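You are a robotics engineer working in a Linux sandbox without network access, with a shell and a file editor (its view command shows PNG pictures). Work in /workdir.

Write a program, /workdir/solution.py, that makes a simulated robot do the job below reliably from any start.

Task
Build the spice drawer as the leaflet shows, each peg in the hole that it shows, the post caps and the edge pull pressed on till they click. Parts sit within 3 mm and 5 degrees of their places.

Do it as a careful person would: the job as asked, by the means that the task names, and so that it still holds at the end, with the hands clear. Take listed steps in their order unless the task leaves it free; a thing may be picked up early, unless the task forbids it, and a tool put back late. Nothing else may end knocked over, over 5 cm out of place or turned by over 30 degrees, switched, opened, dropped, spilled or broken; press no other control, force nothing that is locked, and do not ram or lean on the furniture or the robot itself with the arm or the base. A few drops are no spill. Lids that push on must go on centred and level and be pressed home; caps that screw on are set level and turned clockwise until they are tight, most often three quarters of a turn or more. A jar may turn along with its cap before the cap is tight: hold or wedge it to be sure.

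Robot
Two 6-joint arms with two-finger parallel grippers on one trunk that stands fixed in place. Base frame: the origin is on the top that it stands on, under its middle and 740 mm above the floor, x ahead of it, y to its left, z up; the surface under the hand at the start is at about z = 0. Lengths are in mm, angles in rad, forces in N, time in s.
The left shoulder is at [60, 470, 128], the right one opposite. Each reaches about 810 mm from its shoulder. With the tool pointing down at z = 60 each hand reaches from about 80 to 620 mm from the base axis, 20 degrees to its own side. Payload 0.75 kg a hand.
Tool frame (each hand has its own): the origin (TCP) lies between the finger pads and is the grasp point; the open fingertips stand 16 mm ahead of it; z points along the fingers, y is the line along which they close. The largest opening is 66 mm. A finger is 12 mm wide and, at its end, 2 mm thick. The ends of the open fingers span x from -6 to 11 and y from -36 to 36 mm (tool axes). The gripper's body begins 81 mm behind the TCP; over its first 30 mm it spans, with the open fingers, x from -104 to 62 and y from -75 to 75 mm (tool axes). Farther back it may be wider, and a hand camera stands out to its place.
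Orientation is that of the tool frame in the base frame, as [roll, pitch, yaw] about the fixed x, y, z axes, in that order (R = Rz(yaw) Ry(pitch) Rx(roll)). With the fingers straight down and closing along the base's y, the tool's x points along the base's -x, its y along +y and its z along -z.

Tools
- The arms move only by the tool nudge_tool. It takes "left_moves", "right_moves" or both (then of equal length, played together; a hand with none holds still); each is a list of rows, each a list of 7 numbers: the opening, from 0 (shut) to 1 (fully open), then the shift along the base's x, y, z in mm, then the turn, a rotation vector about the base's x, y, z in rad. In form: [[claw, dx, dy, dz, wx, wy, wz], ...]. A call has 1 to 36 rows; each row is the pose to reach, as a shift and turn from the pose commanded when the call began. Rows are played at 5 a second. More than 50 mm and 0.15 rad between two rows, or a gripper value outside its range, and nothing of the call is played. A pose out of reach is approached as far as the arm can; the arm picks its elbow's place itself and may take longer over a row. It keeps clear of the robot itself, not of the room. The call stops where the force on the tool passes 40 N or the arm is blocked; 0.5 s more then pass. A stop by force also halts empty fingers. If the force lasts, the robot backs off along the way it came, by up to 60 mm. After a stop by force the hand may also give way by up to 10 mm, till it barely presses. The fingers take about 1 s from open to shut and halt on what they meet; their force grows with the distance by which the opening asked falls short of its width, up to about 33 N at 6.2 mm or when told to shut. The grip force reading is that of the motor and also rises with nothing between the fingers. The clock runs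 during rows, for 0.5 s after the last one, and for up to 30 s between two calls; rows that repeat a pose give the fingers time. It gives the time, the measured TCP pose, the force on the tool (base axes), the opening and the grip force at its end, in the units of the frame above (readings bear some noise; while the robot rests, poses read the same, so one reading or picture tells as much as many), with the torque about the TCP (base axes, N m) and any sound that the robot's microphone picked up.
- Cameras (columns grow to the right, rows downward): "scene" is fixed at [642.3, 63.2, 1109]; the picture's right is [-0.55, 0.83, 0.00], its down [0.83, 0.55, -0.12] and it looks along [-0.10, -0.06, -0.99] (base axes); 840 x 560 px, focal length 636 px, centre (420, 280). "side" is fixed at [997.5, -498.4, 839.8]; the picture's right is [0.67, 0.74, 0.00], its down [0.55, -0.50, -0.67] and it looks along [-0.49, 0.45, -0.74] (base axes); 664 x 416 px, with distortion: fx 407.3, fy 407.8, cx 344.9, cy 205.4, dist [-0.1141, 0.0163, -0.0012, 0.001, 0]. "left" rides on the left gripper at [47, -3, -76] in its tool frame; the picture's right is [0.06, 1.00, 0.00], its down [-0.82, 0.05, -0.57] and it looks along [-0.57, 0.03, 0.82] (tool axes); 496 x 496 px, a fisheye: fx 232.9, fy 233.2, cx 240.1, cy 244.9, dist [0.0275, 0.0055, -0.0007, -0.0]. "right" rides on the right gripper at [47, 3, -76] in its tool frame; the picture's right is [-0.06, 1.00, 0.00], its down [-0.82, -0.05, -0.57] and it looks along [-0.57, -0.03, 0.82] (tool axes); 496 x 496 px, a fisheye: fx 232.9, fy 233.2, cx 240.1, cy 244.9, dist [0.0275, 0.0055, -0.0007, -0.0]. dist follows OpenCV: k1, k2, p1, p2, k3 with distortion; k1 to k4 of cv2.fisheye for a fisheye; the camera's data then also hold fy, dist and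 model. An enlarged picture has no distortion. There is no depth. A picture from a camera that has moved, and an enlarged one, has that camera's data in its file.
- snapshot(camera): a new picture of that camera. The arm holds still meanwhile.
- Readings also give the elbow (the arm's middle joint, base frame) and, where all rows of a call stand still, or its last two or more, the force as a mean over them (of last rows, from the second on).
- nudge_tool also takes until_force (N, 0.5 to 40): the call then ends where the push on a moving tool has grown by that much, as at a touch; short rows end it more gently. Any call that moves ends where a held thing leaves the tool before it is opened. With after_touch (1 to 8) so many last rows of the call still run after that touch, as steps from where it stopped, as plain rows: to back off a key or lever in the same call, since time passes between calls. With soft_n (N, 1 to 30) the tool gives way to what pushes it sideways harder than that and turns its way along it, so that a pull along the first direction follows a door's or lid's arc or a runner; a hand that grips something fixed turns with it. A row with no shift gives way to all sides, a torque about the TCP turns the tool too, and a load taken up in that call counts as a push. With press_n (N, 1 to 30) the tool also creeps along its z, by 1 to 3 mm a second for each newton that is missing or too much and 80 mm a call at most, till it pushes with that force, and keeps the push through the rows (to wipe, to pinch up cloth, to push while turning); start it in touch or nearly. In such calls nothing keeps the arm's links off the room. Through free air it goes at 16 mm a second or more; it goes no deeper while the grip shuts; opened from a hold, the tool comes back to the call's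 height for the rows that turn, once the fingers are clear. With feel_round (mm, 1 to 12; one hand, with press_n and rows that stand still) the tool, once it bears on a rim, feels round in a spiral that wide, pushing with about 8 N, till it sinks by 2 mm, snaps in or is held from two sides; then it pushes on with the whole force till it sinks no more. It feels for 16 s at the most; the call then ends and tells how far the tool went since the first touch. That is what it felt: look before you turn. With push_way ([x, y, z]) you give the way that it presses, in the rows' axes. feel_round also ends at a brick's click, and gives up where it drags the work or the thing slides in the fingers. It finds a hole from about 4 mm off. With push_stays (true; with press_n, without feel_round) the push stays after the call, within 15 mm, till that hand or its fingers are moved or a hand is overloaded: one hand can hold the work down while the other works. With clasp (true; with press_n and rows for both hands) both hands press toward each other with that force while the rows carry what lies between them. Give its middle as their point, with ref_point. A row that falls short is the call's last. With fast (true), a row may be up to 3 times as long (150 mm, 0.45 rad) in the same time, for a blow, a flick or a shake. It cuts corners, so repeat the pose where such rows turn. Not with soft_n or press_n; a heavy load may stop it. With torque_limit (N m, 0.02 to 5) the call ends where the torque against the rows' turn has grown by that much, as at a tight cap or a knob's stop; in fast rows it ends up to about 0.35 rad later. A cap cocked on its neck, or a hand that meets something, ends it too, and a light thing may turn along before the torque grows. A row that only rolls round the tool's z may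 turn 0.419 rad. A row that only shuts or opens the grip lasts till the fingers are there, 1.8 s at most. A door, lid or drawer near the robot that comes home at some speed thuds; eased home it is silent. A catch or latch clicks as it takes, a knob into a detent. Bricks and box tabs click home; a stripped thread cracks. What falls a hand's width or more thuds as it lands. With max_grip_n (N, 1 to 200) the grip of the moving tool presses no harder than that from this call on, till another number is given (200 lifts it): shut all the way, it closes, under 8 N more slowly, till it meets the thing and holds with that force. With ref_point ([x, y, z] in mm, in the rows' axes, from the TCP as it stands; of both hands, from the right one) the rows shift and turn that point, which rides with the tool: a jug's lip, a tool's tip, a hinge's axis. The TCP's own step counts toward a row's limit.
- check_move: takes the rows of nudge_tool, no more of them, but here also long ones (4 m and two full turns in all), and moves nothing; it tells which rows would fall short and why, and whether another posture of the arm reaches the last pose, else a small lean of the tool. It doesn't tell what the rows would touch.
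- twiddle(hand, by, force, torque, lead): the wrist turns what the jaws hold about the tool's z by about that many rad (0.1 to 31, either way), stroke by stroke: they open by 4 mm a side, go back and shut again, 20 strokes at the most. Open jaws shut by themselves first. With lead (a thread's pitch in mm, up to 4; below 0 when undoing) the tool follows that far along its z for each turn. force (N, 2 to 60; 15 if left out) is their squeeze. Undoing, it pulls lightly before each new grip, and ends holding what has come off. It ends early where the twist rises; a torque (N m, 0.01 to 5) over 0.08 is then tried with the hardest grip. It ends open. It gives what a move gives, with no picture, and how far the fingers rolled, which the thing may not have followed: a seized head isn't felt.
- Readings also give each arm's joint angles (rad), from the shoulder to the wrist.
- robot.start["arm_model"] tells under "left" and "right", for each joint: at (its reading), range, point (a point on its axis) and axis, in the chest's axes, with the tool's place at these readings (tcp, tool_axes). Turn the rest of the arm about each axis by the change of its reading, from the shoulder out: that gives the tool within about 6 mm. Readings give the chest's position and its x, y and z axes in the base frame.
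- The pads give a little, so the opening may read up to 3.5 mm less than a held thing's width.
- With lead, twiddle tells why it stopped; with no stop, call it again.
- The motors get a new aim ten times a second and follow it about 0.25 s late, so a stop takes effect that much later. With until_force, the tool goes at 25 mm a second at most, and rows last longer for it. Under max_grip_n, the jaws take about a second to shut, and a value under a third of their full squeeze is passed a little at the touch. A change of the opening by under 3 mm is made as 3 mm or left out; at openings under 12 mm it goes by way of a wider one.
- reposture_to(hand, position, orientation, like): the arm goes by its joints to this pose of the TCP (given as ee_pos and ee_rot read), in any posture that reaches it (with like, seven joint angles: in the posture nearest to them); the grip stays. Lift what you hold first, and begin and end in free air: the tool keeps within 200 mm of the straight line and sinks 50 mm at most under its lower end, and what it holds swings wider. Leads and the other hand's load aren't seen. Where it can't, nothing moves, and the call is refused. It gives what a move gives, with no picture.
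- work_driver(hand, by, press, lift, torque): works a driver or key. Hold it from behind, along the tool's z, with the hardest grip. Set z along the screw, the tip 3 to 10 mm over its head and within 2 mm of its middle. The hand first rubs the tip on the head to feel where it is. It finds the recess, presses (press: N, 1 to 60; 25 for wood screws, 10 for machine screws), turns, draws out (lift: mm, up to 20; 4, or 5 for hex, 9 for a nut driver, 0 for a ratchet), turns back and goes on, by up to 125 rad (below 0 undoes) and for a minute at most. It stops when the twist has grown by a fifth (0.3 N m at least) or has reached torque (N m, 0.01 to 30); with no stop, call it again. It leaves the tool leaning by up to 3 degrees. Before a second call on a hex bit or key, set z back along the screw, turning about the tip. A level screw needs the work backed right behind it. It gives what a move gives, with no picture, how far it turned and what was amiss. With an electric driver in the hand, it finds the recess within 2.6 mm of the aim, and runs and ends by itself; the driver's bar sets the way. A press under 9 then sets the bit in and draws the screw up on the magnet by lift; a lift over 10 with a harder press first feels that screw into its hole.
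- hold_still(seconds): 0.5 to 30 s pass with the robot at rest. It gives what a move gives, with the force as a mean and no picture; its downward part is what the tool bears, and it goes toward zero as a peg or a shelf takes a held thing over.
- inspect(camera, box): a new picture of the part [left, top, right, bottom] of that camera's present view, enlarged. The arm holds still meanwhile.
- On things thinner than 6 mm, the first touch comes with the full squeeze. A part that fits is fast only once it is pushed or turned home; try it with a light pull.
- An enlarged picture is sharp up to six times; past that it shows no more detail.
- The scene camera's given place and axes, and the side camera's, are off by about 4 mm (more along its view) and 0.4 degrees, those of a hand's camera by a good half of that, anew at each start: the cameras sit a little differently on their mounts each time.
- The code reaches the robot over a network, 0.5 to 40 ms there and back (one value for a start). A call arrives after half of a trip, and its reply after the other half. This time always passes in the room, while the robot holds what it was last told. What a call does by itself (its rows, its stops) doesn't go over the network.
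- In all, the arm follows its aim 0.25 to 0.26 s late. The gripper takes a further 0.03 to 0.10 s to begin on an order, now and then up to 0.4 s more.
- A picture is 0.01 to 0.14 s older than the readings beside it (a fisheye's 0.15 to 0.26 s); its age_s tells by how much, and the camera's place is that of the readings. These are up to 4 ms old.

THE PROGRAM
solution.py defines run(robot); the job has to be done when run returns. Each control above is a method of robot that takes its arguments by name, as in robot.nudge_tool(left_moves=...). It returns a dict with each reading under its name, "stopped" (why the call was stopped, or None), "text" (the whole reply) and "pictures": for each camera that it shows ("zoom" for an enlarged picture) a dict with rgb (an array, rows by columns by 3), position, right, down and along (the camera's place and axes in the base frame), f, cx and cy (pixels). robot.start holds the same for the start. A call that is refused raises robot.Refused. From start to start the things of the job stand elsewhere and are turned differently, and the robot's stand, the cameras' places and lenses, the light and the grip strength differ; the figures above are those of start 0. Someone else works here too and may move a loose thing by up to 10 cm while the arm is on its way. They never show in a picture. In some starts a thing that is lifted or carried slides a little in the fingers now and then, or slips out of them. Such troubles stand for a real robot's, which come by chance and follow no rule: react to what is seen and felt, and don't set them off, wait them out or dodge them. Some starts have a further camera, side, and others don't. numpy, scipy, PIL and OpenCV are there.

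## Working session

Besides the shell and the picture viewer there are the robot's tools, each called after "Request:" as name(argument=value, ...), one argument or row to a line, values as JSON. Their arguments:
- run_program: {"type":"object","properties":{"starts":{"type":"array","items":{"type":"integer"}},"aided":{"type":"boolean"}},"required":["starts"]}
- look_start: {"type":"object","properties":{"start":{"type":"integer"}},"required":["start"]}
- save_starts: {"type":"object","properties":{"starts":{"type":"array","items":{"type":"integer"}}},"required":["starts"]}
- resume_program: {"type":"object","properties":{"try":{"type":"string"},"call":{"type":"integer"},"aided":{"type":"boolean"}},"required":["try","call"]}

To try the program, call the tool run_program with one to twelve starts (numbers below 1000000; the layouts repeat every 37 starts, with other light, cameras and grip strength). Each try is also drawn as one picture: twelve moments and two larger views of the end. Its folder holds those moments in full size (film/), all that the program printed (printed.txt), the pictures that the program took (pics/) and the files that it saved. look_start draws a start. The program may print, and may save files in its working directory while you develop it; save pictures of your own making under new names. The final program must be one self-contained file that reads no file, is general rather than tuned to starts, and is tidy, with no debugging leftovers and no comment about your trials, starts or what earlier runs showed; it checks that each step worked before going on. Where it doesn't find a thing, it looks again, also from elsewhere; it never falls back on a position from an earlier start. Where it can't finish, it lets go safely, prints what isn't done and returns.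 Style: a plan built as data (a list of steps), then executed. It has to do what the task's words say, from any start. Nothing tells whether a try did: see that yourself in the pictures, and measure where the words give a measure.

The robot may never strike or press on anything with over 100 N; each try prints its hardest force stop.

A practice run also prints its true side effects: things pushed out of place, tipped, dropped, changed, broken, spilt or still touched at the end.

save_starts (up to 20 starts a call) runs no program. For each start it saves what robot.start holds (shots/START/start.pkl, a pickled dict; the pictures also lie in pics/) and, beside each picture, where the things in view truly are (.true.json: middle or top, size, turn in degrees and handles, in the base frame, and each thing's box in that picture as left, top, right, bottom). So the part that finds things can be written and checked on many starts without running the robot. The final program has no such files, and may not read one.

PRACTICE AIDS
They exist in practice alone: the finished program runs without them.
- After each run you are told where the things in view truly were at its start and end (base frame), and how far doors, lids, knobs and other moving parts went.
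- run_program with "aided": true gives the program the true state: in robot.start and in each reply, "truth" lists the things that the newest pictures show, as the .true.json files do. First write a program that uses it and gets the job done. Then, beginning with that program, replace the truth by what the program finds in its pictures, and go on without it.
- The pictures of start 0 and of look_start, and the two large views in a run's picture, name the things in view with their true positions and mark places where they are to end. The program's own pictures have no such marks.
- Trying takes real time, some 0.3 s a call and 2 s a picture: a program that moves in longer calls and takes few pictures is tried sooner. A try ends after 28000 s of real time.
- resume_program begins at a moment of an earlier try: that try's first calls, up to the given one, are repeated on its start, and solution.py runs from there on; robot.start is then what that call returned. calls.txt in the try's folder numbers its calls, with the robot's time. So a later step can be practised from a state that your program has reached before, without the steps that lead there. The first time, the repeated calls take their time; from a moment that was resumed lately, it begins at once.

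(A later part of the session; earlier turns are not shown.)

```bash
cd /workdir && cat src/work.py
```

```text
# ---------------------------------------------------------------- fitting the parts

SINK = 6.0


@dataclass
class Step:
    """One part to fit: its place on the drawer bottom, how it goes in, and the heights over its place at which it may catch.
    It is let go drop mm over its place, and brought in with its outer side lowered by the angle dip."""
    kind: Kind
    place: np.ndarray
    how: object
    ledges: tuple
    drop: float = 0.0
    dip: float = 0.0
    part: Thing = None

    def __str__(self):
        return f"the {self.kind.name} at ({self.place[0, 3]:.0f}, {self.place[1, 3]:.0f}) on the drawer bottom"

    @property
    def release(self):
        return shifted(self.place, UP * self.drop)

    @property
    def rise(self):
        return self.ledges[0] + 14 - self.drop

    @property
    def outward(self):
        return unit(np.sign(self.place[:3, 3]) * (1, 1, 0))

    def strain(self, hand, board, G):
        """What it costs a hand with these grips to dip the part."""
        dipped = turned_about(self.place, self.place[:3, 3], np.cross(UP, self.outward) * self.dip)
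        return awkwardness(joints(hand, board @ dipped @ G)) / 2 if self.dip else 0.0

    @property
    def done(self):
        return self.part is not None

    def do(self, cell):
        follow_board(cell)
        fit_part(cell, self)

    def costs(self, cell, arm):
        """What it costs an arm to fit its load as it holds it, for each turn that leaves the part the same."""
        G = self.kind.turns @ inv(arm.load.local)
        cost = access_cost(arm.hand, cell.board.T @ self.release @ G, arm.load_width, self.rise, RELEASE_SPREAD, cell.obstacles())
        return cost + self.strain(arm.hand, cell.board.T, G)


class Fitting:
    """An arm with a part, over the place where the part belongs. Offsets are poses of the part in the frame of that place."""

    def __init__(self, cell, arm, step):
        self.cell, self.arm, self.step, self.part = cell, arm, step, arm.load
        places = step.place @ step.kind.turns
        reach = reach_cost(arm.hand, cell.board.T @ places @ inv(self.part.local), 0)
        self.place = places[np.argmin(np.minimum(step.costs(cell, arm), 50 + np.minimum(reach, 50)))]
        self.outward = step.outward @ self.place[:3, :3]
        cell.travel_near(arm, [self.tool(at(0, 0, step.ledges[0] + extra)) for extra in (45, 32, 20, 14)])
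        self.look(np.zeros(3))

    @property
    def goal(self):
        return self.cell.board.T @ self.place

    @property
    def offset(self):
        return inv(self.goal) @ self.part.T

    def tool(self, offset):
        return self.goal @ offset @ inv(self.part.local)

    def where(self, point):
        """How far a point of the part is from where it belongs."""
        return apply(self.offset, point) - point

    def look(self, nose):
        points = np.vstack([around(apply(T, nose), 22) for T in (self.part.T, self.goal @ at(0, 0, self.step.ledges[0]))])
        look_at_load(self.cell, self.arm, self.cell.drawer, points)
        state(self, 'look', nose)  #dev

    def try_bearing(self, offsets, point, force=None, aside=(0, 0, 0), speed=2.0):
        """Goes through the offsets with a point of the part pressing down (lightly, unless a force is given) and aside."""
        point = apply(self.part.local, point)
        force = SINK / self.arm.give(point)[2, 2] if force is None else force
        ran = self.arm.bear([self.tool(o) for o in offsets], self.goal[:3, :3] @ aside - UP * force, point, speed)
        check_hold(self.arm)
        return ran

    def bear(self, *how, **more):
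        if not self.try_bearing(*how, **more):
            raise Trouble(f"the {self.part.kind.name} met with too much force")

    def rub(self, nose, offset, strokes):
        """Sets the nose down as in offset, and runs through the strokes till it sinks in."""
        ledge = (apply(offset, nose) - nose)[2]
        for stroke in [[SAME]] + strokes:
            self.bear([move @ offset for move in stroke], nose)
            state(self, 'rub', nose)  #dev
            if self.where(nose)[2] < ledge - SINK / 2:
                return
        raise Trouble(f"the {self.part.kind.name} didn't find its way in")

    def check_seat(self, *points):
        for point in points:
            miss = self.where(point)
            if miss[2] > self.step.drop + (6 if self.step.drop else 3) or norm(miss[:2]) > 6:
                raise Trouble(f"the {self.part.kind.name} didn't go home")


def state(job, tag, nose=(0, 0, 0)):  #dev
    log('  ', tag, job.where(nose), 'tilt', vec(job.offset)[3:], 'F', np.array(job.arm.reading('wrist_force')), 'call', CALLS[0])  #dev


def push_in(job):
    """Pegs and posts: lowers the part on to its hole, and rubs it round till it sinks in."""
    arm, ledge = job.arm, job.step.ledges[0]
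    nose = np.array([0, 0, -ledge])
    arm.go(job.tool(at(0, 0, ledge + 14)), speed=8)
    job.look(nose)
    arm.go(job.tool(at(0, 0, ledge + 3)), speed=3)
    state(job, 'near', nose)  #dev
    ring = np.exp(1j * np.linspace(0, 2 * np.pi, 13))
    job.rub(nose, at(0, 0, ledge), [[at(radius * p.real, radius * p.imag) for p in ring] + [SAME] for radius in (1.5, 3, 4.5, 6, 8)])
    job.bear([at(*job.where(nose)[:2])], nose, 6.0)
    state(job, 'home', nose)  #dev
    job.check_seat(nose)


def slide_in(job):
    """Panels: at each ledge, works first one end in and then the other, and lowers the part home."""
    arm, ledges = job.arm, job.step.ledges
    first, second = sorted(job.part.kind.noses, key=lambda nose: -unit(apply(inv(arm.camera) @ job.part.T, nose))[2])
    along = unit(first - second)
    across = np.cross(UP, along)

    def slanted(height, other_height, shift):
        return shifted(turned_about(SAME, first, across * (other_height - height) / norm(first - second)), UP * height + along * shift)

    def sweeps(nose, pivot, shifts):
        def move(aside, shift):
            swung = turned_about(SAME, pivot, np.cross(nose - pivot, across) * aside / norm(nose - pivot) ** 2)
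            return shifted(swung if nose is second else pose(across * aside), along * shift)
        return [[move(side * width, shift), move(0, shift)] for width, shift in zip((2.5, 4, 6, 8, 9), shifts) for side in (1, -1)]

    arm.go(job.tool(slanted(ledges[0] + 12, ledges[0] + 22, -2)), speed=8)
    job.look(first)
    for ledge in ledges:
        job.bear([slanted(ledge + 3, ledge + 13, -2)], first, 0.0, speed=3)
        state(job, 'near', first)  #dev
        job.rub(first, slanted(ledge, ledge + 10, -2), sweeps(first, second, (0, 0, -1, 1, -2)))
        job.bear([slanted(ledge - 6, ledge + 4, -2), slanted(ledge - 6, ledge + 3, 2.5)], first, 0.0)
        job.look(first)
        state(job, 'near2', second)  #dev
        job.rub(second, slanted(ledge - 6, ledge, 2.5), sweeps(second, first, (0, 0, 1.5, -1.5, 3)))
        job.bear([slanted(ledge - 9, ledge - 8, 1)], first, 0.0)
        job.look(first)
    middle = apply(inv(job.part.local), (0, 0, 0))
    job.bear([at(0, 0, job.step.drop)], middle, 0.0 if job.step.drop else 4.0, speed=4)
    state(job, 'home', first)  #dev
    job.look(first)
    job.check_seat(first, second)


def hook_over(job, nose, slant=SAME):
    """Dips a rim over the outer side of its seat, draws it in against that side, and levels it till the inner rim drops too."""
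    ledge, out = job.step.ledges[0], job.outward

    def dipped(aside, height, share=1.0):
        return shifted(turned_about(SAME, nose, np.cross(UP, out) * job.step.dip * share) @ slant, out * aside + UP * height)

    job.arm.go(job.tool(dipped(0, ledge + 14, 0.5)), speed=8)
    job.look(nose)
    job.arm.go(job.tool(dipped(5, ledge + 6)), speed=3)
    state(job, 'near', nose)  #dev
    job.bear([dipped(5, ledge)], nose, 1.2)
    state(job, 'down', nose)  #dev
    for pull in (2.0, 3.0):
        job.bear([dipped(-3, ledge)], nose, 1.2, -pull * out)
        state(job, 'drawn', nose)  #dev
        job.bear([dipped(-3, ledge, -0.2)], nose, 1.5, -pull * out)
        state(job, 'level', nose)  #dev
        job.bear([dipped(0, ledge - 4, 0)], nose, 2.0)
        state(job, 'back', nose)  #dev
        if job.where(nose)[2] < ledge - 3:
            return
    raise Trouble(f"the {job.part.kind.name} didn't slip over its seat")


def press_home(job):
    """Presses harder and harder, keeping the part centred, till it has been felt to snap down."""
    aside, levels, middle = np.zeros(2), [], np.zeros(3)
    for force in range(4, 41, 4):
        if not job.try_bearing([at(*aside, 1)], middle, force):
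            break
        aside -= 0.7 * job.where(middle)[:2]
        levels.append(job.where(middle)[2])
        state(job, 'force %d' % force)  #dev
        felt = job.arm.reading("wrist_force")[2]
        if felt > (27 if (np.diff(levels[1:]) < -0.6).any() else 33) or levels[-1] < -3:
            break
    job.arm.relax()
    job.look(middle)
    job.check_seat(middle)


def cap_on(job):
    hook_over(job, np.array([0, 0, -job.step.ledges[0]]))
    press_home(job)


def pull_on(job):
    """Sets the pull astride the front with one end low, slides that end against the end of the notch, and lowers the other."""
    along = np.array([0, 1, 0]) * np.sign((inv(job.goal) @ job.arm.T)[1, 2] + 1e-9) * -1
    end = 40 * along
    slant = shifted(turned_about(SAME, end, np.cross(UP, along) * 4 * DEG), -4 * along)
    hook_over(job, end - UP * job.step.ledges[0], slant)
    job.bear([slant], end, 2.0)
    state(job, 'sunk', end)  #dev
    job.look(end)
    job.bear([shifted(slant, 6 * along)], end, 1.5, 1.5 * along)
    state(job, 'slid', end)  #dev
    job.bear([pose(2 * along)], np.zeros(3), 2.0, 1.0 * along)
    state(job, 'flat', end)  #dev
    job.look(end)
    press_home(job)


def fit_part(cell, step):
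    """Fetches a part, fits it, lets go and checks how it sits."""
    arm = fetch(cell, step)
    job = Fitting(cell, arm, step)
    step.how(job)
    part, part.fitted = job.part, True
    release(arm, job.goal, cell.board)
    body = cell.from_hand(arm, {part: (2, 2, 3, 2, 2, 3)}, cell.drawer, around(apply(arm.T, (0, 0, STAND_OFF)), 40))[part]
    distance, angle = gap(body.T, job.goal)
    if body.score < SEEN or distance > 4 or angle > 6 * DEG:
        log('  NOT SEATED?', body.score, distance, angle / DEG)  #dev
    step.part = part
    cell.park(arm)


# ---------------------------------------------------------------- sliding the drawer within reach

FINGERTIP, SQUEEZE = np.array([0.0, 0.0, 14.0]), 8.0


def stances(cell, steps):
    """Poses for the drawer near the one it first had, with a cost for how hard the steps that are left would be there; the best first."""
    start = cell.board.T
    poses = np.array([start] + [pose((x, y, 0)) @ cell.home @ rot_z(degrees * DEG)
                                for x in (0, -10, -20, -30) for y in range(-24, 25, 12) for degrees in range(-24, 25, 3)])
    others = Blocks.joined([t.kind.shape.blocks.at(t.T) for t in cell.things if t not in cell.drawer])
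    room = np.min([BOTTOM.blocks.at(np.array([blend(start, T, s) for T in poses])).clearance(others) for s in (0.5, 1)], 0)
    distance, angle = np.array([gap(start, T) for T in poses]).T
    cost = np.where(distance + angle > 1e-3, 1 + 2 * ramp(room, 10, 4) + 100 * (room < 3) + distance / 40 + angle, 0)
    built = [BOTTOM.blocks]
    for step in steps:
        if step.part is None:
            G, width, weakness = step.kind.grips
            G = (step.kind.turns[:, None] @ G).reshape(-1, 4, 4)
            width, weakness = np.tile(width, len(step.kind.turns)), np.tile(weakness + step.kind.blindness(), len(step.kind.turns))
            some = cell.random.permutation(np.flatnonzero((G[:, 2, 2] < 0) & (weakness < 4)))[:500]
            weakness = weakness[some] + tightness(step.release @ G[some], width[some], RELEASE_SPREAD, Blocks.joined(built))
            grips = Grips("", G[some], width[some], weakness).sample(120)
            least = np.min([(reach_cost(hand, poses[:, None] @ step.release @ grips.G, step.rise) + step.strain(hand, poses[:, None], grips.G)
                             + grips.cost).min(1) for hand in SIDE], 0)
            cost += np.minimum(least, 10) ** 2 / 4
        built.append(step.kind.shape.blocks.at(step.place))
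    log('  stance', vec(inv(start) @ poses[cost.argmin()]), '%.1f' % cost.min(), 'room %.1f' % room[cost.argmin()], 'as is %.1f' % cost[(distance + angle).argmin()])  #dev
    return poses[np.argsort(cost)]


def pinch_poses(cell, goal):
    """For each hand, the tool's pose on the drawer bottom with its shut fingers just off the side edge; None if there is no room."""
    board, holds = cell.board, {}
    heading, pitch, roll = (a.ravel() for a in np.meshgrid(np.arange(-180, 180, 10) * DEG, np.arange(0.1, 1.05, 0.1), (0, np.pi)))
    skew = 40 * np.clip(yaw_of(inv(board.T) @ goal) / (10 * DEG), -1, 1)
    for hand, side in SIDE.items():
        tools = np.concatenate([tool_pose((x - side * skew, 148 * side, -10), heading, pitch) @ rot_z(roll) @ pose(-FINGERTIP) for x in (-40, -15, 10)])
        own = Blocks.joined([t.kind.shape.blocks.at(t.local if t.fitted else SAME) for t in cell.drawer])
        cost = tightness(shifted(tools, (0, 4 * side, 0)), np.zeros(len(tools)), 0, own) + 6 * (tools[:, 1, 2] * side + 0.45) ** 2
        cost += np.max([access_cost(hand, blend(board.T, goal, s) @ tools, 0, 40, 0, cell.obstacles(*cell.drawer)) for s in (0, 0.5, 1)], 0)
        if np.isinf(cost.min()):
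            return None
        holds[cell.arms[hand]] = tools[cost.argmin()]
        log('  pinch', hand, '%.1f' % cost.min(), apply(tools[cost.argmin()], FINGERTIP), tools[cost.argmin()][:3, 2] * 10)  #dev
    return holds


def slide_drawer(cell, goal, holds):
    """Pinches the drawer bottom by its side edges between both hands' fingertips and slides it to a new pose."""
    board, start = cell.board, cell.board.T
    for arm, hold in holds.items():
        beside = start @ shifted(hold, (0, 4 * SIDE[arm.hand], 0))
        arm.grip(0)
        cell.travel_near(arm, [beside @ at(0, 0, -back) for back in (70, STAND_OFF)])
        cell.believe(cell.from_hand(arm, {}, cell.drawer + cell.fixtures, around(apply(beside, FINGERTIP), 60)), [], arm)
        arm.go(beside @ at(0, 0, -STAND_OFF), beside, speed=6)
    drag = {arm: np.zeros(3) for arm in holds}

    def push(way, squeeze):
        aims = {arm: arm.aims_along(arm.joints_for(way @ hold), drag[arm] - way[:, :3, 1] * SIDE[arm.hand] * squeeze, FINGERTIP) for arm, hold in holds.items()}
        if not play(cell.link, aims):
            raise Trouble("the arms met something as they slid the drawer")
        log('  tips', [apply(inv(way[-1]) @ arm.T, FINGERTIP) for arm in holds], [np.array(arm.reading('wrist_force')) for arm in holds], [d.copy() for d in drag.values()])  #dev

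    holds = {arm: shifted(hold, (0, -6 * SIDE[arm.hand], 0)) for arm, hold in holds.items()}
    for squeeze in (1.0, SQUEEZE / 2):
        push(np.array([start] * 6), squeeze)
    holds = {arm: inv(start) @ arm.T for arm in holds}
    push(np.array([start] * 6), SQUEEZE)
    tips, done = np.array([apply(hold, FINGERTIP) for hold in holds.values()]), 0.0
    for share in (0.2, 0.5, 0.8, 1, 1, 1):
        meant = blend(start, goal, share)
        push(np.array([blend(start, goal, s) for s in np.linspace(done, share, 9)[1:]] + [meant]), SQUEEZE)
        now = np.array([apply(inv(meant) @ arm.T, FINGERTIP) for arm in holds])
        if abs(norm(now[0] - now[1]) - norm(tips[0] - tips[1])) > 14 or np.abs(now[:, 2] - tips[:, 2]).max() > 10:
            raise Trouble("the drawer bottom slipped from between the fingertips")
        swing = rot_z(np.cross(unit(tips[0] - tips[1]), unit(now[0] - now[1]))[2])
        board.put(meant @ shifted(swing, (now - apply(swing, tips)).mean(0) * (1, 1, 0)))
        distance, angle = gap(board.T, goal)
        log('  slid', share, vec(inv(meant) @ board.T))  #dev
        if distance < 3 and angle < DEG:
            break
        for arm, tip in zip(holds, tips):
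            drag[arm][:2] += 0.8 * np.linalg.solve(arm.give(FINGERTIP)[:2, :2], (apply(meant, tip) - apply(board.T, tip))[:2])
            drag[arm] *= min(1, 0.6 * SQUEEZE / max(norm(drag[arm]), 1e-9))
        done = share
    play(cell.link, {arm: arm.slack_aims() for arm in holds})
    for arm in holds:
        aside = shifted(arm.T, board.T[:3, 1] * 5 * SIDE[arm.hand])
        arm.go(aside, aside @ at(0, 0, -STAND_OFF), speed=6)
    cell.park()
    log('  believed', vec(inv(goal) @ board.T))  #dev
    follow_board(cell)
    log('  seen', vec(inv(goal) @ board.T))  #dev


def bring_within_reach(cell, steps):
    """Slides the drawer, if need be, to where the steps that are left can best be done."""
    for goal in stances(cell, steps)[:12]:
        if max(gap(goal, cell.board.T)) < 1e-3:
            return
        holds = pinch_poses(cell, goal)
        if holds:
            slide_drawer(cell, goal, holds)
            return
```

```bash
cd /workdir && cat src/find.py src/survey.py
```

```text
# ---------------------------------------------------------------- finding things in a whole picture

def likeness(tint, colour):
    """How much each pixel, with its tint taken against that of the drawer bottom, looks like a colour."""
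    red, blue, light = tint[..., 0], tint[..., 1], tint[..., 2]
    shade = np.minimum(light, 0)
    if colour == "green":
        return ramp(-red, 0.3, 0.5)
    if colour == "oak":
        return ramp(red + 0.09 * shade, 0.02, 0.07) * ramp(light, -1.3, -0.9)
    if colour in ("yellow", "brass"):
        return ramp(0.13 * shade - blue, *((0.08, 0.16) if colour == "yellow" else (0.25, 0.4)))
    plain = ramp(blue - red, 0.15, 0.3) * ramp(red, -0.4, -0.3)
    return plain if colour == "black" else plain * ramp(light, -1.3, -0.9)


def wood_tint(view, camera, board):
    P = [(x, y, 0) for x in range(-90, 91, 10) for y in range(-110, 111, 10)]
    uv = view.project(apply(inv(camera) @ board, P))
    return np.median(sample(view.tint, uv[view.inside(uv)]), 0)


def paint(canvas, view, camera, shape, T, origin=(0, 0), value=1):
    for hull in shape.hulls:
        X = apply(inv(camera) @ T, hull)
        if X[:, 2].min() > 1:
            uv = np.clip(view.project(X) - origin, -2e4, 2e4)
            cv2.fillConvexPoly(canvas, np.round(cv2.convexHull(uv.astype(np.float32)) * 16).astype(np.int32), value, shift=4)
    return canvas


def without_long_patches(view, camera, like, most):
    """Leaves out the patches that reach farther than most across the table, such as tape on the floor."""
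    _, patches, boxes, _ = cv2.connectedComponentsWithStats((like > 0.3).astype(np.uint8))
    long = [norm(view.on_level(camera, b[:2], 0) - view.on_level(camera, b[:2] + b[2:4], 0)) > most for b in boxes]
    return like * ~np.array(long)[patches]


def spot(view, camera, like, shape, stances, keep=6, step=110.0, level=lambda place: 0.0):
    """The poses, best first, at which the shape's silhouette covers what looks like it and its surroundings don't."""
    margin = max(view.width, view.height)
    like = np.pad(like.astype(np.float32) - 0.3, margin)
    found, back = [], inv(camera)
    for seed in [np.array([x, y, 0.0]) for x in np.arange(150, 760, step) for y in np.arange(-605, 610, step)]:
        X = apply(back, seed + apply(stances[0], shape.middle) * UP)
        if X[2] < 40 or not view.inside(view.project(X), -20):
            continue
        scale = view.f / np.linalg.norm(X)
        reach, rim = int(0.65 * step * scale) + 2, int(4 * scale) + 2
        for stance in stances:
            T = shifted(stance, seed - apply(stance, shape.middle) * [1, 1, 0])
            uv = view.project(apply(back @ T, shape.corners))
            low, high = np.floor(uv.min(0)).astype(int) - rim - 1, np.ceil(uv.max(0)).astype(int) + rim + 2
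            a, b = low - reach + margin, high + reach + margin
            if a.min() < 0 or b[0] > like.shape[1] or b[1] > like.shape[0]:
                continue
            window = like[a[1]:b[1], a[0]:b[0]]
            inner = paint(np.zeros((high - low)[::-1], np.uint8), view, camera, shape, T, low)
            if (window > 0.2).sum() < 0.25 * inner.sum():
                continue
            outer = cv2.dilate(inner, np.ones((2 * rim + 1,) * 2, np.uint8)) - inner
            match = cv2.matchTemplate(window, (inner / max(inner.sum(), 1) - outer / max(outer.sum(), 1)).astype(np.float32), cv2.TM_CCORR)
            _, score, _, peak = cv2.minMaxLoc(match)
            middle = apply(T, shape.middle)
            pixel = view.project(apply(back, middle)) + peak - reach
            floor = level(view.on_level(camera, pixel, middle[2]))
            found.append((score, shifted(T, view.on_level(camera, pixel, middle[2] + floor) - middle)))
    chosen = []
    for score, T in sorted(found, key=lambda f: -f[0]):
        if all(np.abs(apply(T, shape.corners) - apply(other, shape.corners)).max() > 25 for _, other in chosen):
            chosen.append((score, T))
            if len(chosen) == keep:
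                break
    return chosen


def turned(rests, degrees):
    return [rot_z(a * DEG) @ rest for rest in rests for a in degrees]


def spot_board(view, camera):
    """The rough pose of the drawer bottom, from its pattern of holes."""
    xs, ys = np.arange(50, 900, 2.0), np.arange(-600, 600, 2.0)
    plan, seen = plan_view(view, camera, SAME, xs, ys, BOARD_TOP)
    grey = np.log(plan.sum(2, dtype=np.float32) + 60)
    darker = cv2.morphologyEx(grey, cv2.MORPH_BLACKHAT, cv2.getStructuringElement(cv2.MORPH_ELLIPSE, (11, 11)))
    spots = np.clip(cv2.GaussianBlur(darker, (0, 0), 1.0), 0, 0.35) * seen
    between = [(x + 22, y) for x, y in HOLES] + [(x, y - 17) for x, y in HOLES]
    marks = [(x, y, 1.0) for x, y in HOLES] + [(x, y, 1.5) for x, y in SOCKETS] + [(x, y, -0.6) for x, y in between]
    best, m = (-1.0, None), 90
    for yaw in np.arange(-60, 61, 1.5) * DEG:
        score = np.zeros((len(xs) - 2 * m, len(ys) - 2 * m), np.float32)
        for x, y, weight in marks:
            i, j = np.round(rot_z(yaw)[:2, :2] @ [x, y] / 2).astype(int) + m
            score += weight * spots[i:i + score.shape[0], j:j + score.shape[1]]
        i, j = np.unravel_index(score.argmax(), score.shape)
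        if score[i, j] > best[0]:
            best = score[i, j], at(xs[i + m], ys[j + m], BOARD_TOP, yaw / DEG)
    return best[1]


def read_drawing(view, camera, leaflet):
    """The holes in which the leaflet's view from above shows pegs, or None if it can't be made out."""
    step, scale = 0.3, 0.264
    sheet = leaflet @ rot_y(np.pi / 2)
    downs, acrosses = np.arange(-120, 20, step), np.arange(40, 220, step)
    flat = np.log(plan_view(view, camera, sheet, downs, acrosses)[0].astype(np.float32) + 4)
    light = cv2.blur(flat.mean(2), (13, 13))
    offsets = np.round(np.array(SOCKETS) * scale / step).astype(int)
    m = np.abs(offsets).max() + 10
    darkest = np.max([light[m + i:i - m, m + j:j - m] for i, j in offsets], 0)
    middle = np.array(np.unravel_index(darkest.argmin(), darkest.shape)) + m
    caps = []
    for i, j in middle + offsets:
        near = cv2.blur(flat.mean(2), (19, 19))[i - 9:i + 10, j - 9:j + 10]
        caps.append(np.array(np.unravel_index(near.argmin(), near.shape)) + [i - 9, j - 9])
    warp = cv2.getPerspectiveTransform(np.float32(SOCKETS), np.float32(caps))
    cells = cv2.perspectiveTransform(np.float32([HOLES]), warp)[0]
    green = sample(cv2.GaussianBlur(flat[..., 1] - flat[..., 0], (0, 0), 2.5), cells[:, ::-1])
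    order = np.argsort(-green)
    if green[order[3]] - green[order[4]] < 0.15:
        return None
    return [HOLES[i] for i in sorted(order[:4])]


# ---------------------------------------------------------------- taking stock

LEAFLET_LEAN = rot_y(-29.5 * DEG)
IN_RACK = [(BACK_KIND, at(-100, 0, 0, -90)), (RIBBED_KIND, at(-50, 0, 0, -90)), (PLAIN_KIND, at(0, 0, 0, 90)), (LONG_KIND, at(50, 0, 0, 90)),
           (SHORT_KIND, at(100, -75, 0, 90)), (SHORT_KIND, at(100, 75, 0, 90)), (FRONT_KIND, at(-150, 0, 0, 90))]
ON_TRAY = ([(CAP_KIND, at(40, y, 8.1)) for y in TRAY_ROW] + [(POST_KIND, at(-100, y)) for y in TRAY_ROW]
           + [(PULL_KIND, at(105, 0, 17.2))] + [(PEG_KIND, at(-30, y)) for y in TRAY_ROW])
STOCK = [kind for kind, _ in IN_RACK + ON_TRAY]
LOOKOUTS = [((400, 400, 300), -2.0, 0.1), ((470, 330, 250), -1.2, 0.0), ((400, 440, 250), 0.3, -0.2)]
ON_A_TOP = (8, 8, 0.01, 0.01, 0.01, 3)


def clear_the_view(cell):
    """Lifts each arm from the shoulder and swings it to its own side."""
    for arm in cell.arms.values():
        q = arm.read_joints()
        reach = norm(arm.T[:2, 3] - SHOULDER[arm.hand][:2])
        arm.swing(q - [0, max(0.02, (350 - arm.T[2, 3]) / reach), 0, 0, 0, 0], PARKED[arm.hand])
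        arm.renew_aim()


def lookouts(cell):
    """Names one camera after another, with the arms placed anew for each view of the table."""
    cell.park()
    yield "scene"
    for arm in cell.arms.values():
        side = SIDE[arm.hand]
        for point, heading, pitch in LOOKOUTS:
            cell.travel(arm, tool_pose(np.multiply(point, (1, side, 1)), side * heading, pitch))
            yield from ("scene", arm.hand)
        cell.park(arm)


def seek(cell, kind, finder, *more):
    """Looks from one place after another till the finder gives something."""
    for camera in lookouts(cell):
        found = finder(cell, camera, cell.link.picture(camera), kind, *more)
        if found is not None:
            cell.park()
            return found
    raise Trouble(f"the {kind.name} wasn't found")


def unexplained(cell, camera, view, colour):
    """How much each pixel looks like the colour, leaving out the robot, the known parts and the leaflet."""
    sight, bodies = cell.sight([view], Body(None, cell.eye(camera)), {}, arm=cell.arms.get(camera))
    known = np.zeros((view.height, view.width), np.uint8)
    for body in set(sight.bodies) - {bodies[t] for t in cell.fixtures}:
        paint(known, view, SAME, body.shape, sight.in_camera(body))
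    return likeness(view.tint - cell.wood.get(camera, cell.wood["scene"]), colour) * (1 - cv2.dilate(known, np.ones((3, 3))))


def best_fit(cell, camera, shape, poses, sigma, pivot=None, but=()):
    """Of rough poses of a shape, the one that fits a close-up best, as a body. The things in but hide nothing."""
    found = []
    for T in poses:
        view = cell.link.close_up(camera, cell.eye(camera), apply(T, shape.corners), 4.0)
        sight, bodies = cell.sight([view], Body(None, cell.eye(camera)), {}, arm=cell.arms.get(camera))
        body = Body(shape, T, sigma, pivot=inv(T) @ pose(apply(T, shape.middle)) if pivot is None else pivot)
        sight.bodies = [b for b in sight.bodies if b not in [bodies[t] for t in but]] + [body]
        sight.best_of(body, sight.search(body, offset_grid((9, 1), (9, 1), 0, 0, 0, (4, 1)), view, [body], slack=3) + [body.T])
        shown('fit ' + camera, sight, {None: body}, [None])  #dev
        found.append(body)
    return max(found, key=lambda body: body.score * ramp(body.count, 0, 25), default=Body(shape, SAME))


def find_board(cell, camera, view, kind):
    """Finds the drawer bottom, and sets the scene camera's pose right by it."""
    board = Body(BOTTOM, spot_board(view, cell.eye(camera)), (20, 20, 0.01, 0.01, 0.01, 5))
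    Sight([view], Body(None, cell.eye(camera)), [board]).refine((5, 3))
    scene = Body(None, cell.scene, (4, 4, 8, 0.4, 0.4, 0.4))
    close = cell.link.close_up("scene", cell.scene, apply(board.T, BOTTOM.corners))
    if Sight([close], scene, [board]).refine((12, 6, 3, 2)) < WELL_SEEN:
        return None
    cell.scene, cell.home, cell.wood["scene"] = scene.T, board.T, wood_tint(close, scene.T, board.T)
    return cell.add(kind, board.T)


def follow_board(cell):
    """Looks where the drawer stands now, as it may have been pushed; gives how far it has gone."""
    before = cell.board.T
    drawer = Group([(t.kind.shape, inv(before) @ t.T) for t in cell.drawer])
    body = best_fit(cell, "scene", drawer, [before], ON_A_TOP, SAME, cell.drawer)
    if body.score < WELL_SEEN or gap(body.T, before)[0] > 5:
        view, rough = cell.link.picture("scene"), Body(drawer, before)
        poses = Sight([view], Body(None, cell.scene), [rough]).search(rough, offset_grid((111, 3), (111, 3), 0, 0, 0, (30, 1.5)), view, [rough])
        body = best_fit(cell, "scene", drawer, poses + [body.T], ON_A_TOP, SAME, cell.drawer)
    if body.score < SEEN:
        raise Trouble("the drawer bottom wasn't found again")
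    cell.board.put(body.T)
    log('  board', vec(inv(before) @ body.T), 'from home', vec(inv(cell.home) @ body.T))  #dev
    return np.abs(apply(before, BOTTOM.corners) - cell.board.corners).max()


def find_leaflet(cell, camera, view, kind):
    rough = spot(view, cell.eye(camera), unexplained(cell, camera, view, kind.colour), LEAFLET, turned([LEAFLET_LEAN], range(-15, 16, 3)), 2)
    sheet = best_fit(cell, camera, LEAFLET, [T for _, T in rough], (15, 15, 0.5, 0.2, 1, 3), inv(LEAFLET_LEAN))
    return cell.add(kind, sheet.T) if sheet.score > SEEN else None


def read_leaflet(cell, camera, view, kind):
    """Gives the holes that the leaflet shows for the pegs."""
    sheet = cell.loose(kind)[0].T
    drawing = apply(sheet, [(0, y, z) for y in (70, 185) for z in (0, 100)])
    return read_drawing(cell.link.close_up(camera, cell.eye(camera), drawing), cell.eye(camera), sheet)


def find_holder(cell, camera, view, kind, top, places, marks):
    """Finds the rack or the tray by the first few parts on it, and notes its places."""
    group = Group([(k.shape, T) for k, T in places[:marks]])
    like = unexplained(cell, camera, view, places[0][0].colour)
    rough = spot(view, cell.eye(camera), like, group, turned([at(0, 0, top)], range(-24, 25, 3)), 3)
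    body = best_fit(cell, camera, Group([(group, SAME), (kind.shape, SAME)]), [T for score, T in rough if score > 0.7 * rough[0][0]], ON_A_TOP)
    if body.score < SEEN:
        return None
    cell.places += [(k, body.T @ T) for k, T in places]
    return cell.add(kind, body.T)


def turn_about_if_wrong(cell, part, camera, views):
    """Turns a ribbed panel end for end in the mind if the pictures clearly show its ribs so; says whether they did."""
    ribs = Shape([b for b in part.kind.shape.boxes if b[1, 2] == RIB_HEIGHT])
    middle = apply(part.T, part.kind.shape.middle * (1, 0, 1))
    ways, evidence = [part.T, turned_about(part.T, middle, np.pi * max(part.T[:3, 1:3].T, key=lambda axis: abs(axis[2])))], []
    for T in ways:
        part.put(T)
        sight, _ = cell.sight(views, Body(None, cell.eye(camera)), {}, arm=cell.arms.get(camera))
        sight.bodies.append(Body(ribs, T, (0.5, 0.5, 0.5, 0.1, 0.1, 0.1)))
        sight.refine((5, 3))
        evidence.append((sight.bodies[-1].score - 0.3) * sight.bodies[-1].count)
    log('  ribs', part.kind.name, np.array(evidence))  #dev
    wrong = evidence[1] > evidence[0] + 10
    part.put(ways[int(wrong)])
    return wrong


def find_part(cell, camera, view, kind):
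    """Looks all over the table for one more part of a kind, in each way that it can rest."""
    eye, stances = cell.eye(camera), []
    for rest in kind.rests:
        stances += turned([rest], range(0, 360 // (len(kind.turns) if abs(rest[2, 2]) > 0.9 else 1), 4 if kind.long else 15))
    like = unexplained(cell, camera, view, kind.colour)
    rough = spot(view, eye, like if kind.long else without_long_patches(view, eye, like, 140), kind.shape, stances, 5, level=cell.level)
    body = best_fit(cell, camera, kind.shape, [T for score, T in rough if score > max(0.2, 0.7 * rough[0][0])], (8, 8, 1, 3, 3, 4))
    if body.score * ramp(body.count, 0, 25) < 0.5:
        return None
    ray, corners = apply(body.T, kind.shape.middle) - eye[:3, 3], apply(body.T, kind.shape.corners)
    part = cell.add(kind, shifted(body.T, -ray / ray[2] * min(p[2] - cell.level(p, 4) for p in corners)))
    if kind in RIBBED_KINDS:
        turn_about_if_wrong(cell, part, camera, [cell.link.close_up(camera, eye, around(apply(part.T, kind.shape.middle), 45), 5.0)])
    return part


def check_parts(cell):
    """Looks for each loose part where it was last, and in the empty places of the tray and the rack; forgets those that aren't there."""
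    for kind, T in cell.places:
        if cell.lacks(kind) and all(gap(T, t.T)[0] > 15 for t in cell.things if t.kind is kind):
            cell.add(kind, T)
    parts = [t for t in cell.things if t.kind in STOCK and t.holder is None]
    while parts:
        near = [t for t in parts if gap(t.T, parts[0].T)[0] < 270]
        bodies = cell.from_above({part: (1, 1, 0.2, 0.3, 0.3, 1) for part in near})
        for part in near:
            parts.remove(part)
            if bodies[part].score > SEEN:
                part.put(bodies[part].T)
            elif bodies[part].count > 5:
                cell.things.remove(part)


def look_round(cell):
    """Takes stock of the drawer and the loose parts from above."""
    follow_board(cell)
    check_parts(cell)
    for kind in STOCK:
        if cell.lacks(kind):
            find_part(cell, "scene", cell.link.picture("scene"), kind)


def sight_board(cell, arm):
    """Has a hand look at the drawer bottom and the tray, and learn from it where it truly is."""
    view = cell.link.picture(arm.hand)
    camera = Body(None, arm.camera, (15, 15, 15, 4, 4, 4))
    sight, bodies = cell.sight([view], camera, {}, [t for t in cell.things if t.kind in (BOTTOM_KIND, TRAY_KIND, PEG_KIND)], arm)
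    seen = [b for b in bodies.values() if b.used]
    grid = offset_grid(0, 0, (8, 8), (4, 0.7), (4, 0.7), (3, 1)) if arm.sightings else offset_grid(0, 0, (15, 15), (11, 1), (11, 1), (8, 2))
    share = sight.best_of(camera, sight.search(camera, grid, view, seen, slack=3, keep=3 if arm.sightings else 8) + [camera.T], (12, 8, 4, 2))
    shown('cal', sight, bodies, [])  #dev
    if share > 0.5:
        before = arm.camera  #dev
        arm.learn(camera.T, camera.spread)
        cell.wood[arm.hand] = wood_tint(view, camera.T, cell.board.T)
        log('  cal %.2f' % share, vec(inv(before) @ camera.T), vec(inv(arm.camera) @ camera.T))  #dev


def sight_fingers(cell, arm):
    """Has a hand look at its own open fingers, to learn where its camera sits."""
    view = cell.link.picture(arm.hand)
    mount, fingers = Body(None, arm.mount, (2.3, 2.3, 2.3, 0.1, 0.1, 0.1)), Body(OPEN_FINGERS, SAME)
    sight = Sight([view], mount, [fingers])
    if sight.best_of(mount, sight.search(mount, offset_grid((6, 0.7), (6, 0.7), (6, 1.5), 0, 0, 0), view, [fingers], slack=1), (4, 3, 2)) > 0.7:
        log('mount', as_vector(inv(arm.mount) @ mount.T), fingers.score)  #dev
        arm.mount = mount.T


def calibrate(cell, arm):
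    """Learns how an arm's readings err, from looks at the drawer bottom from a few sides."""
    side, arm.error, arm.sightings = SIDE[arm.hand], np.zeros(15), []
    for offset, heading, pitch in [((10, 110, 190), -0.6, 0.45), ((-30, 60, 140), -1.4, 0.6), ((40, 110, 120), -0.3, 0.8), ((20, 60, 110), -0.9, 0.75)]:
        T = tool_pose(cell.board.T[:3, 3] + np.multiply(offset, (1, side, 1)), side * heading, pitch)
        while joints(arm.hand, T)[2] < 0.95:
            T = shifted(T, (-5, 5 * side, 0))
        cell.travel(arm, T)
        if not arm.sightings:
            sight_fingers(cell, arm)
        sight_board(cell, arm)
    cell.park(arm)
    if follow_board(cell) > 3 or len(arm.sightings) < 2:
        raise Trouble(f"the {arm.hand} hand didn't get a steady view of the drawer bottom")
```

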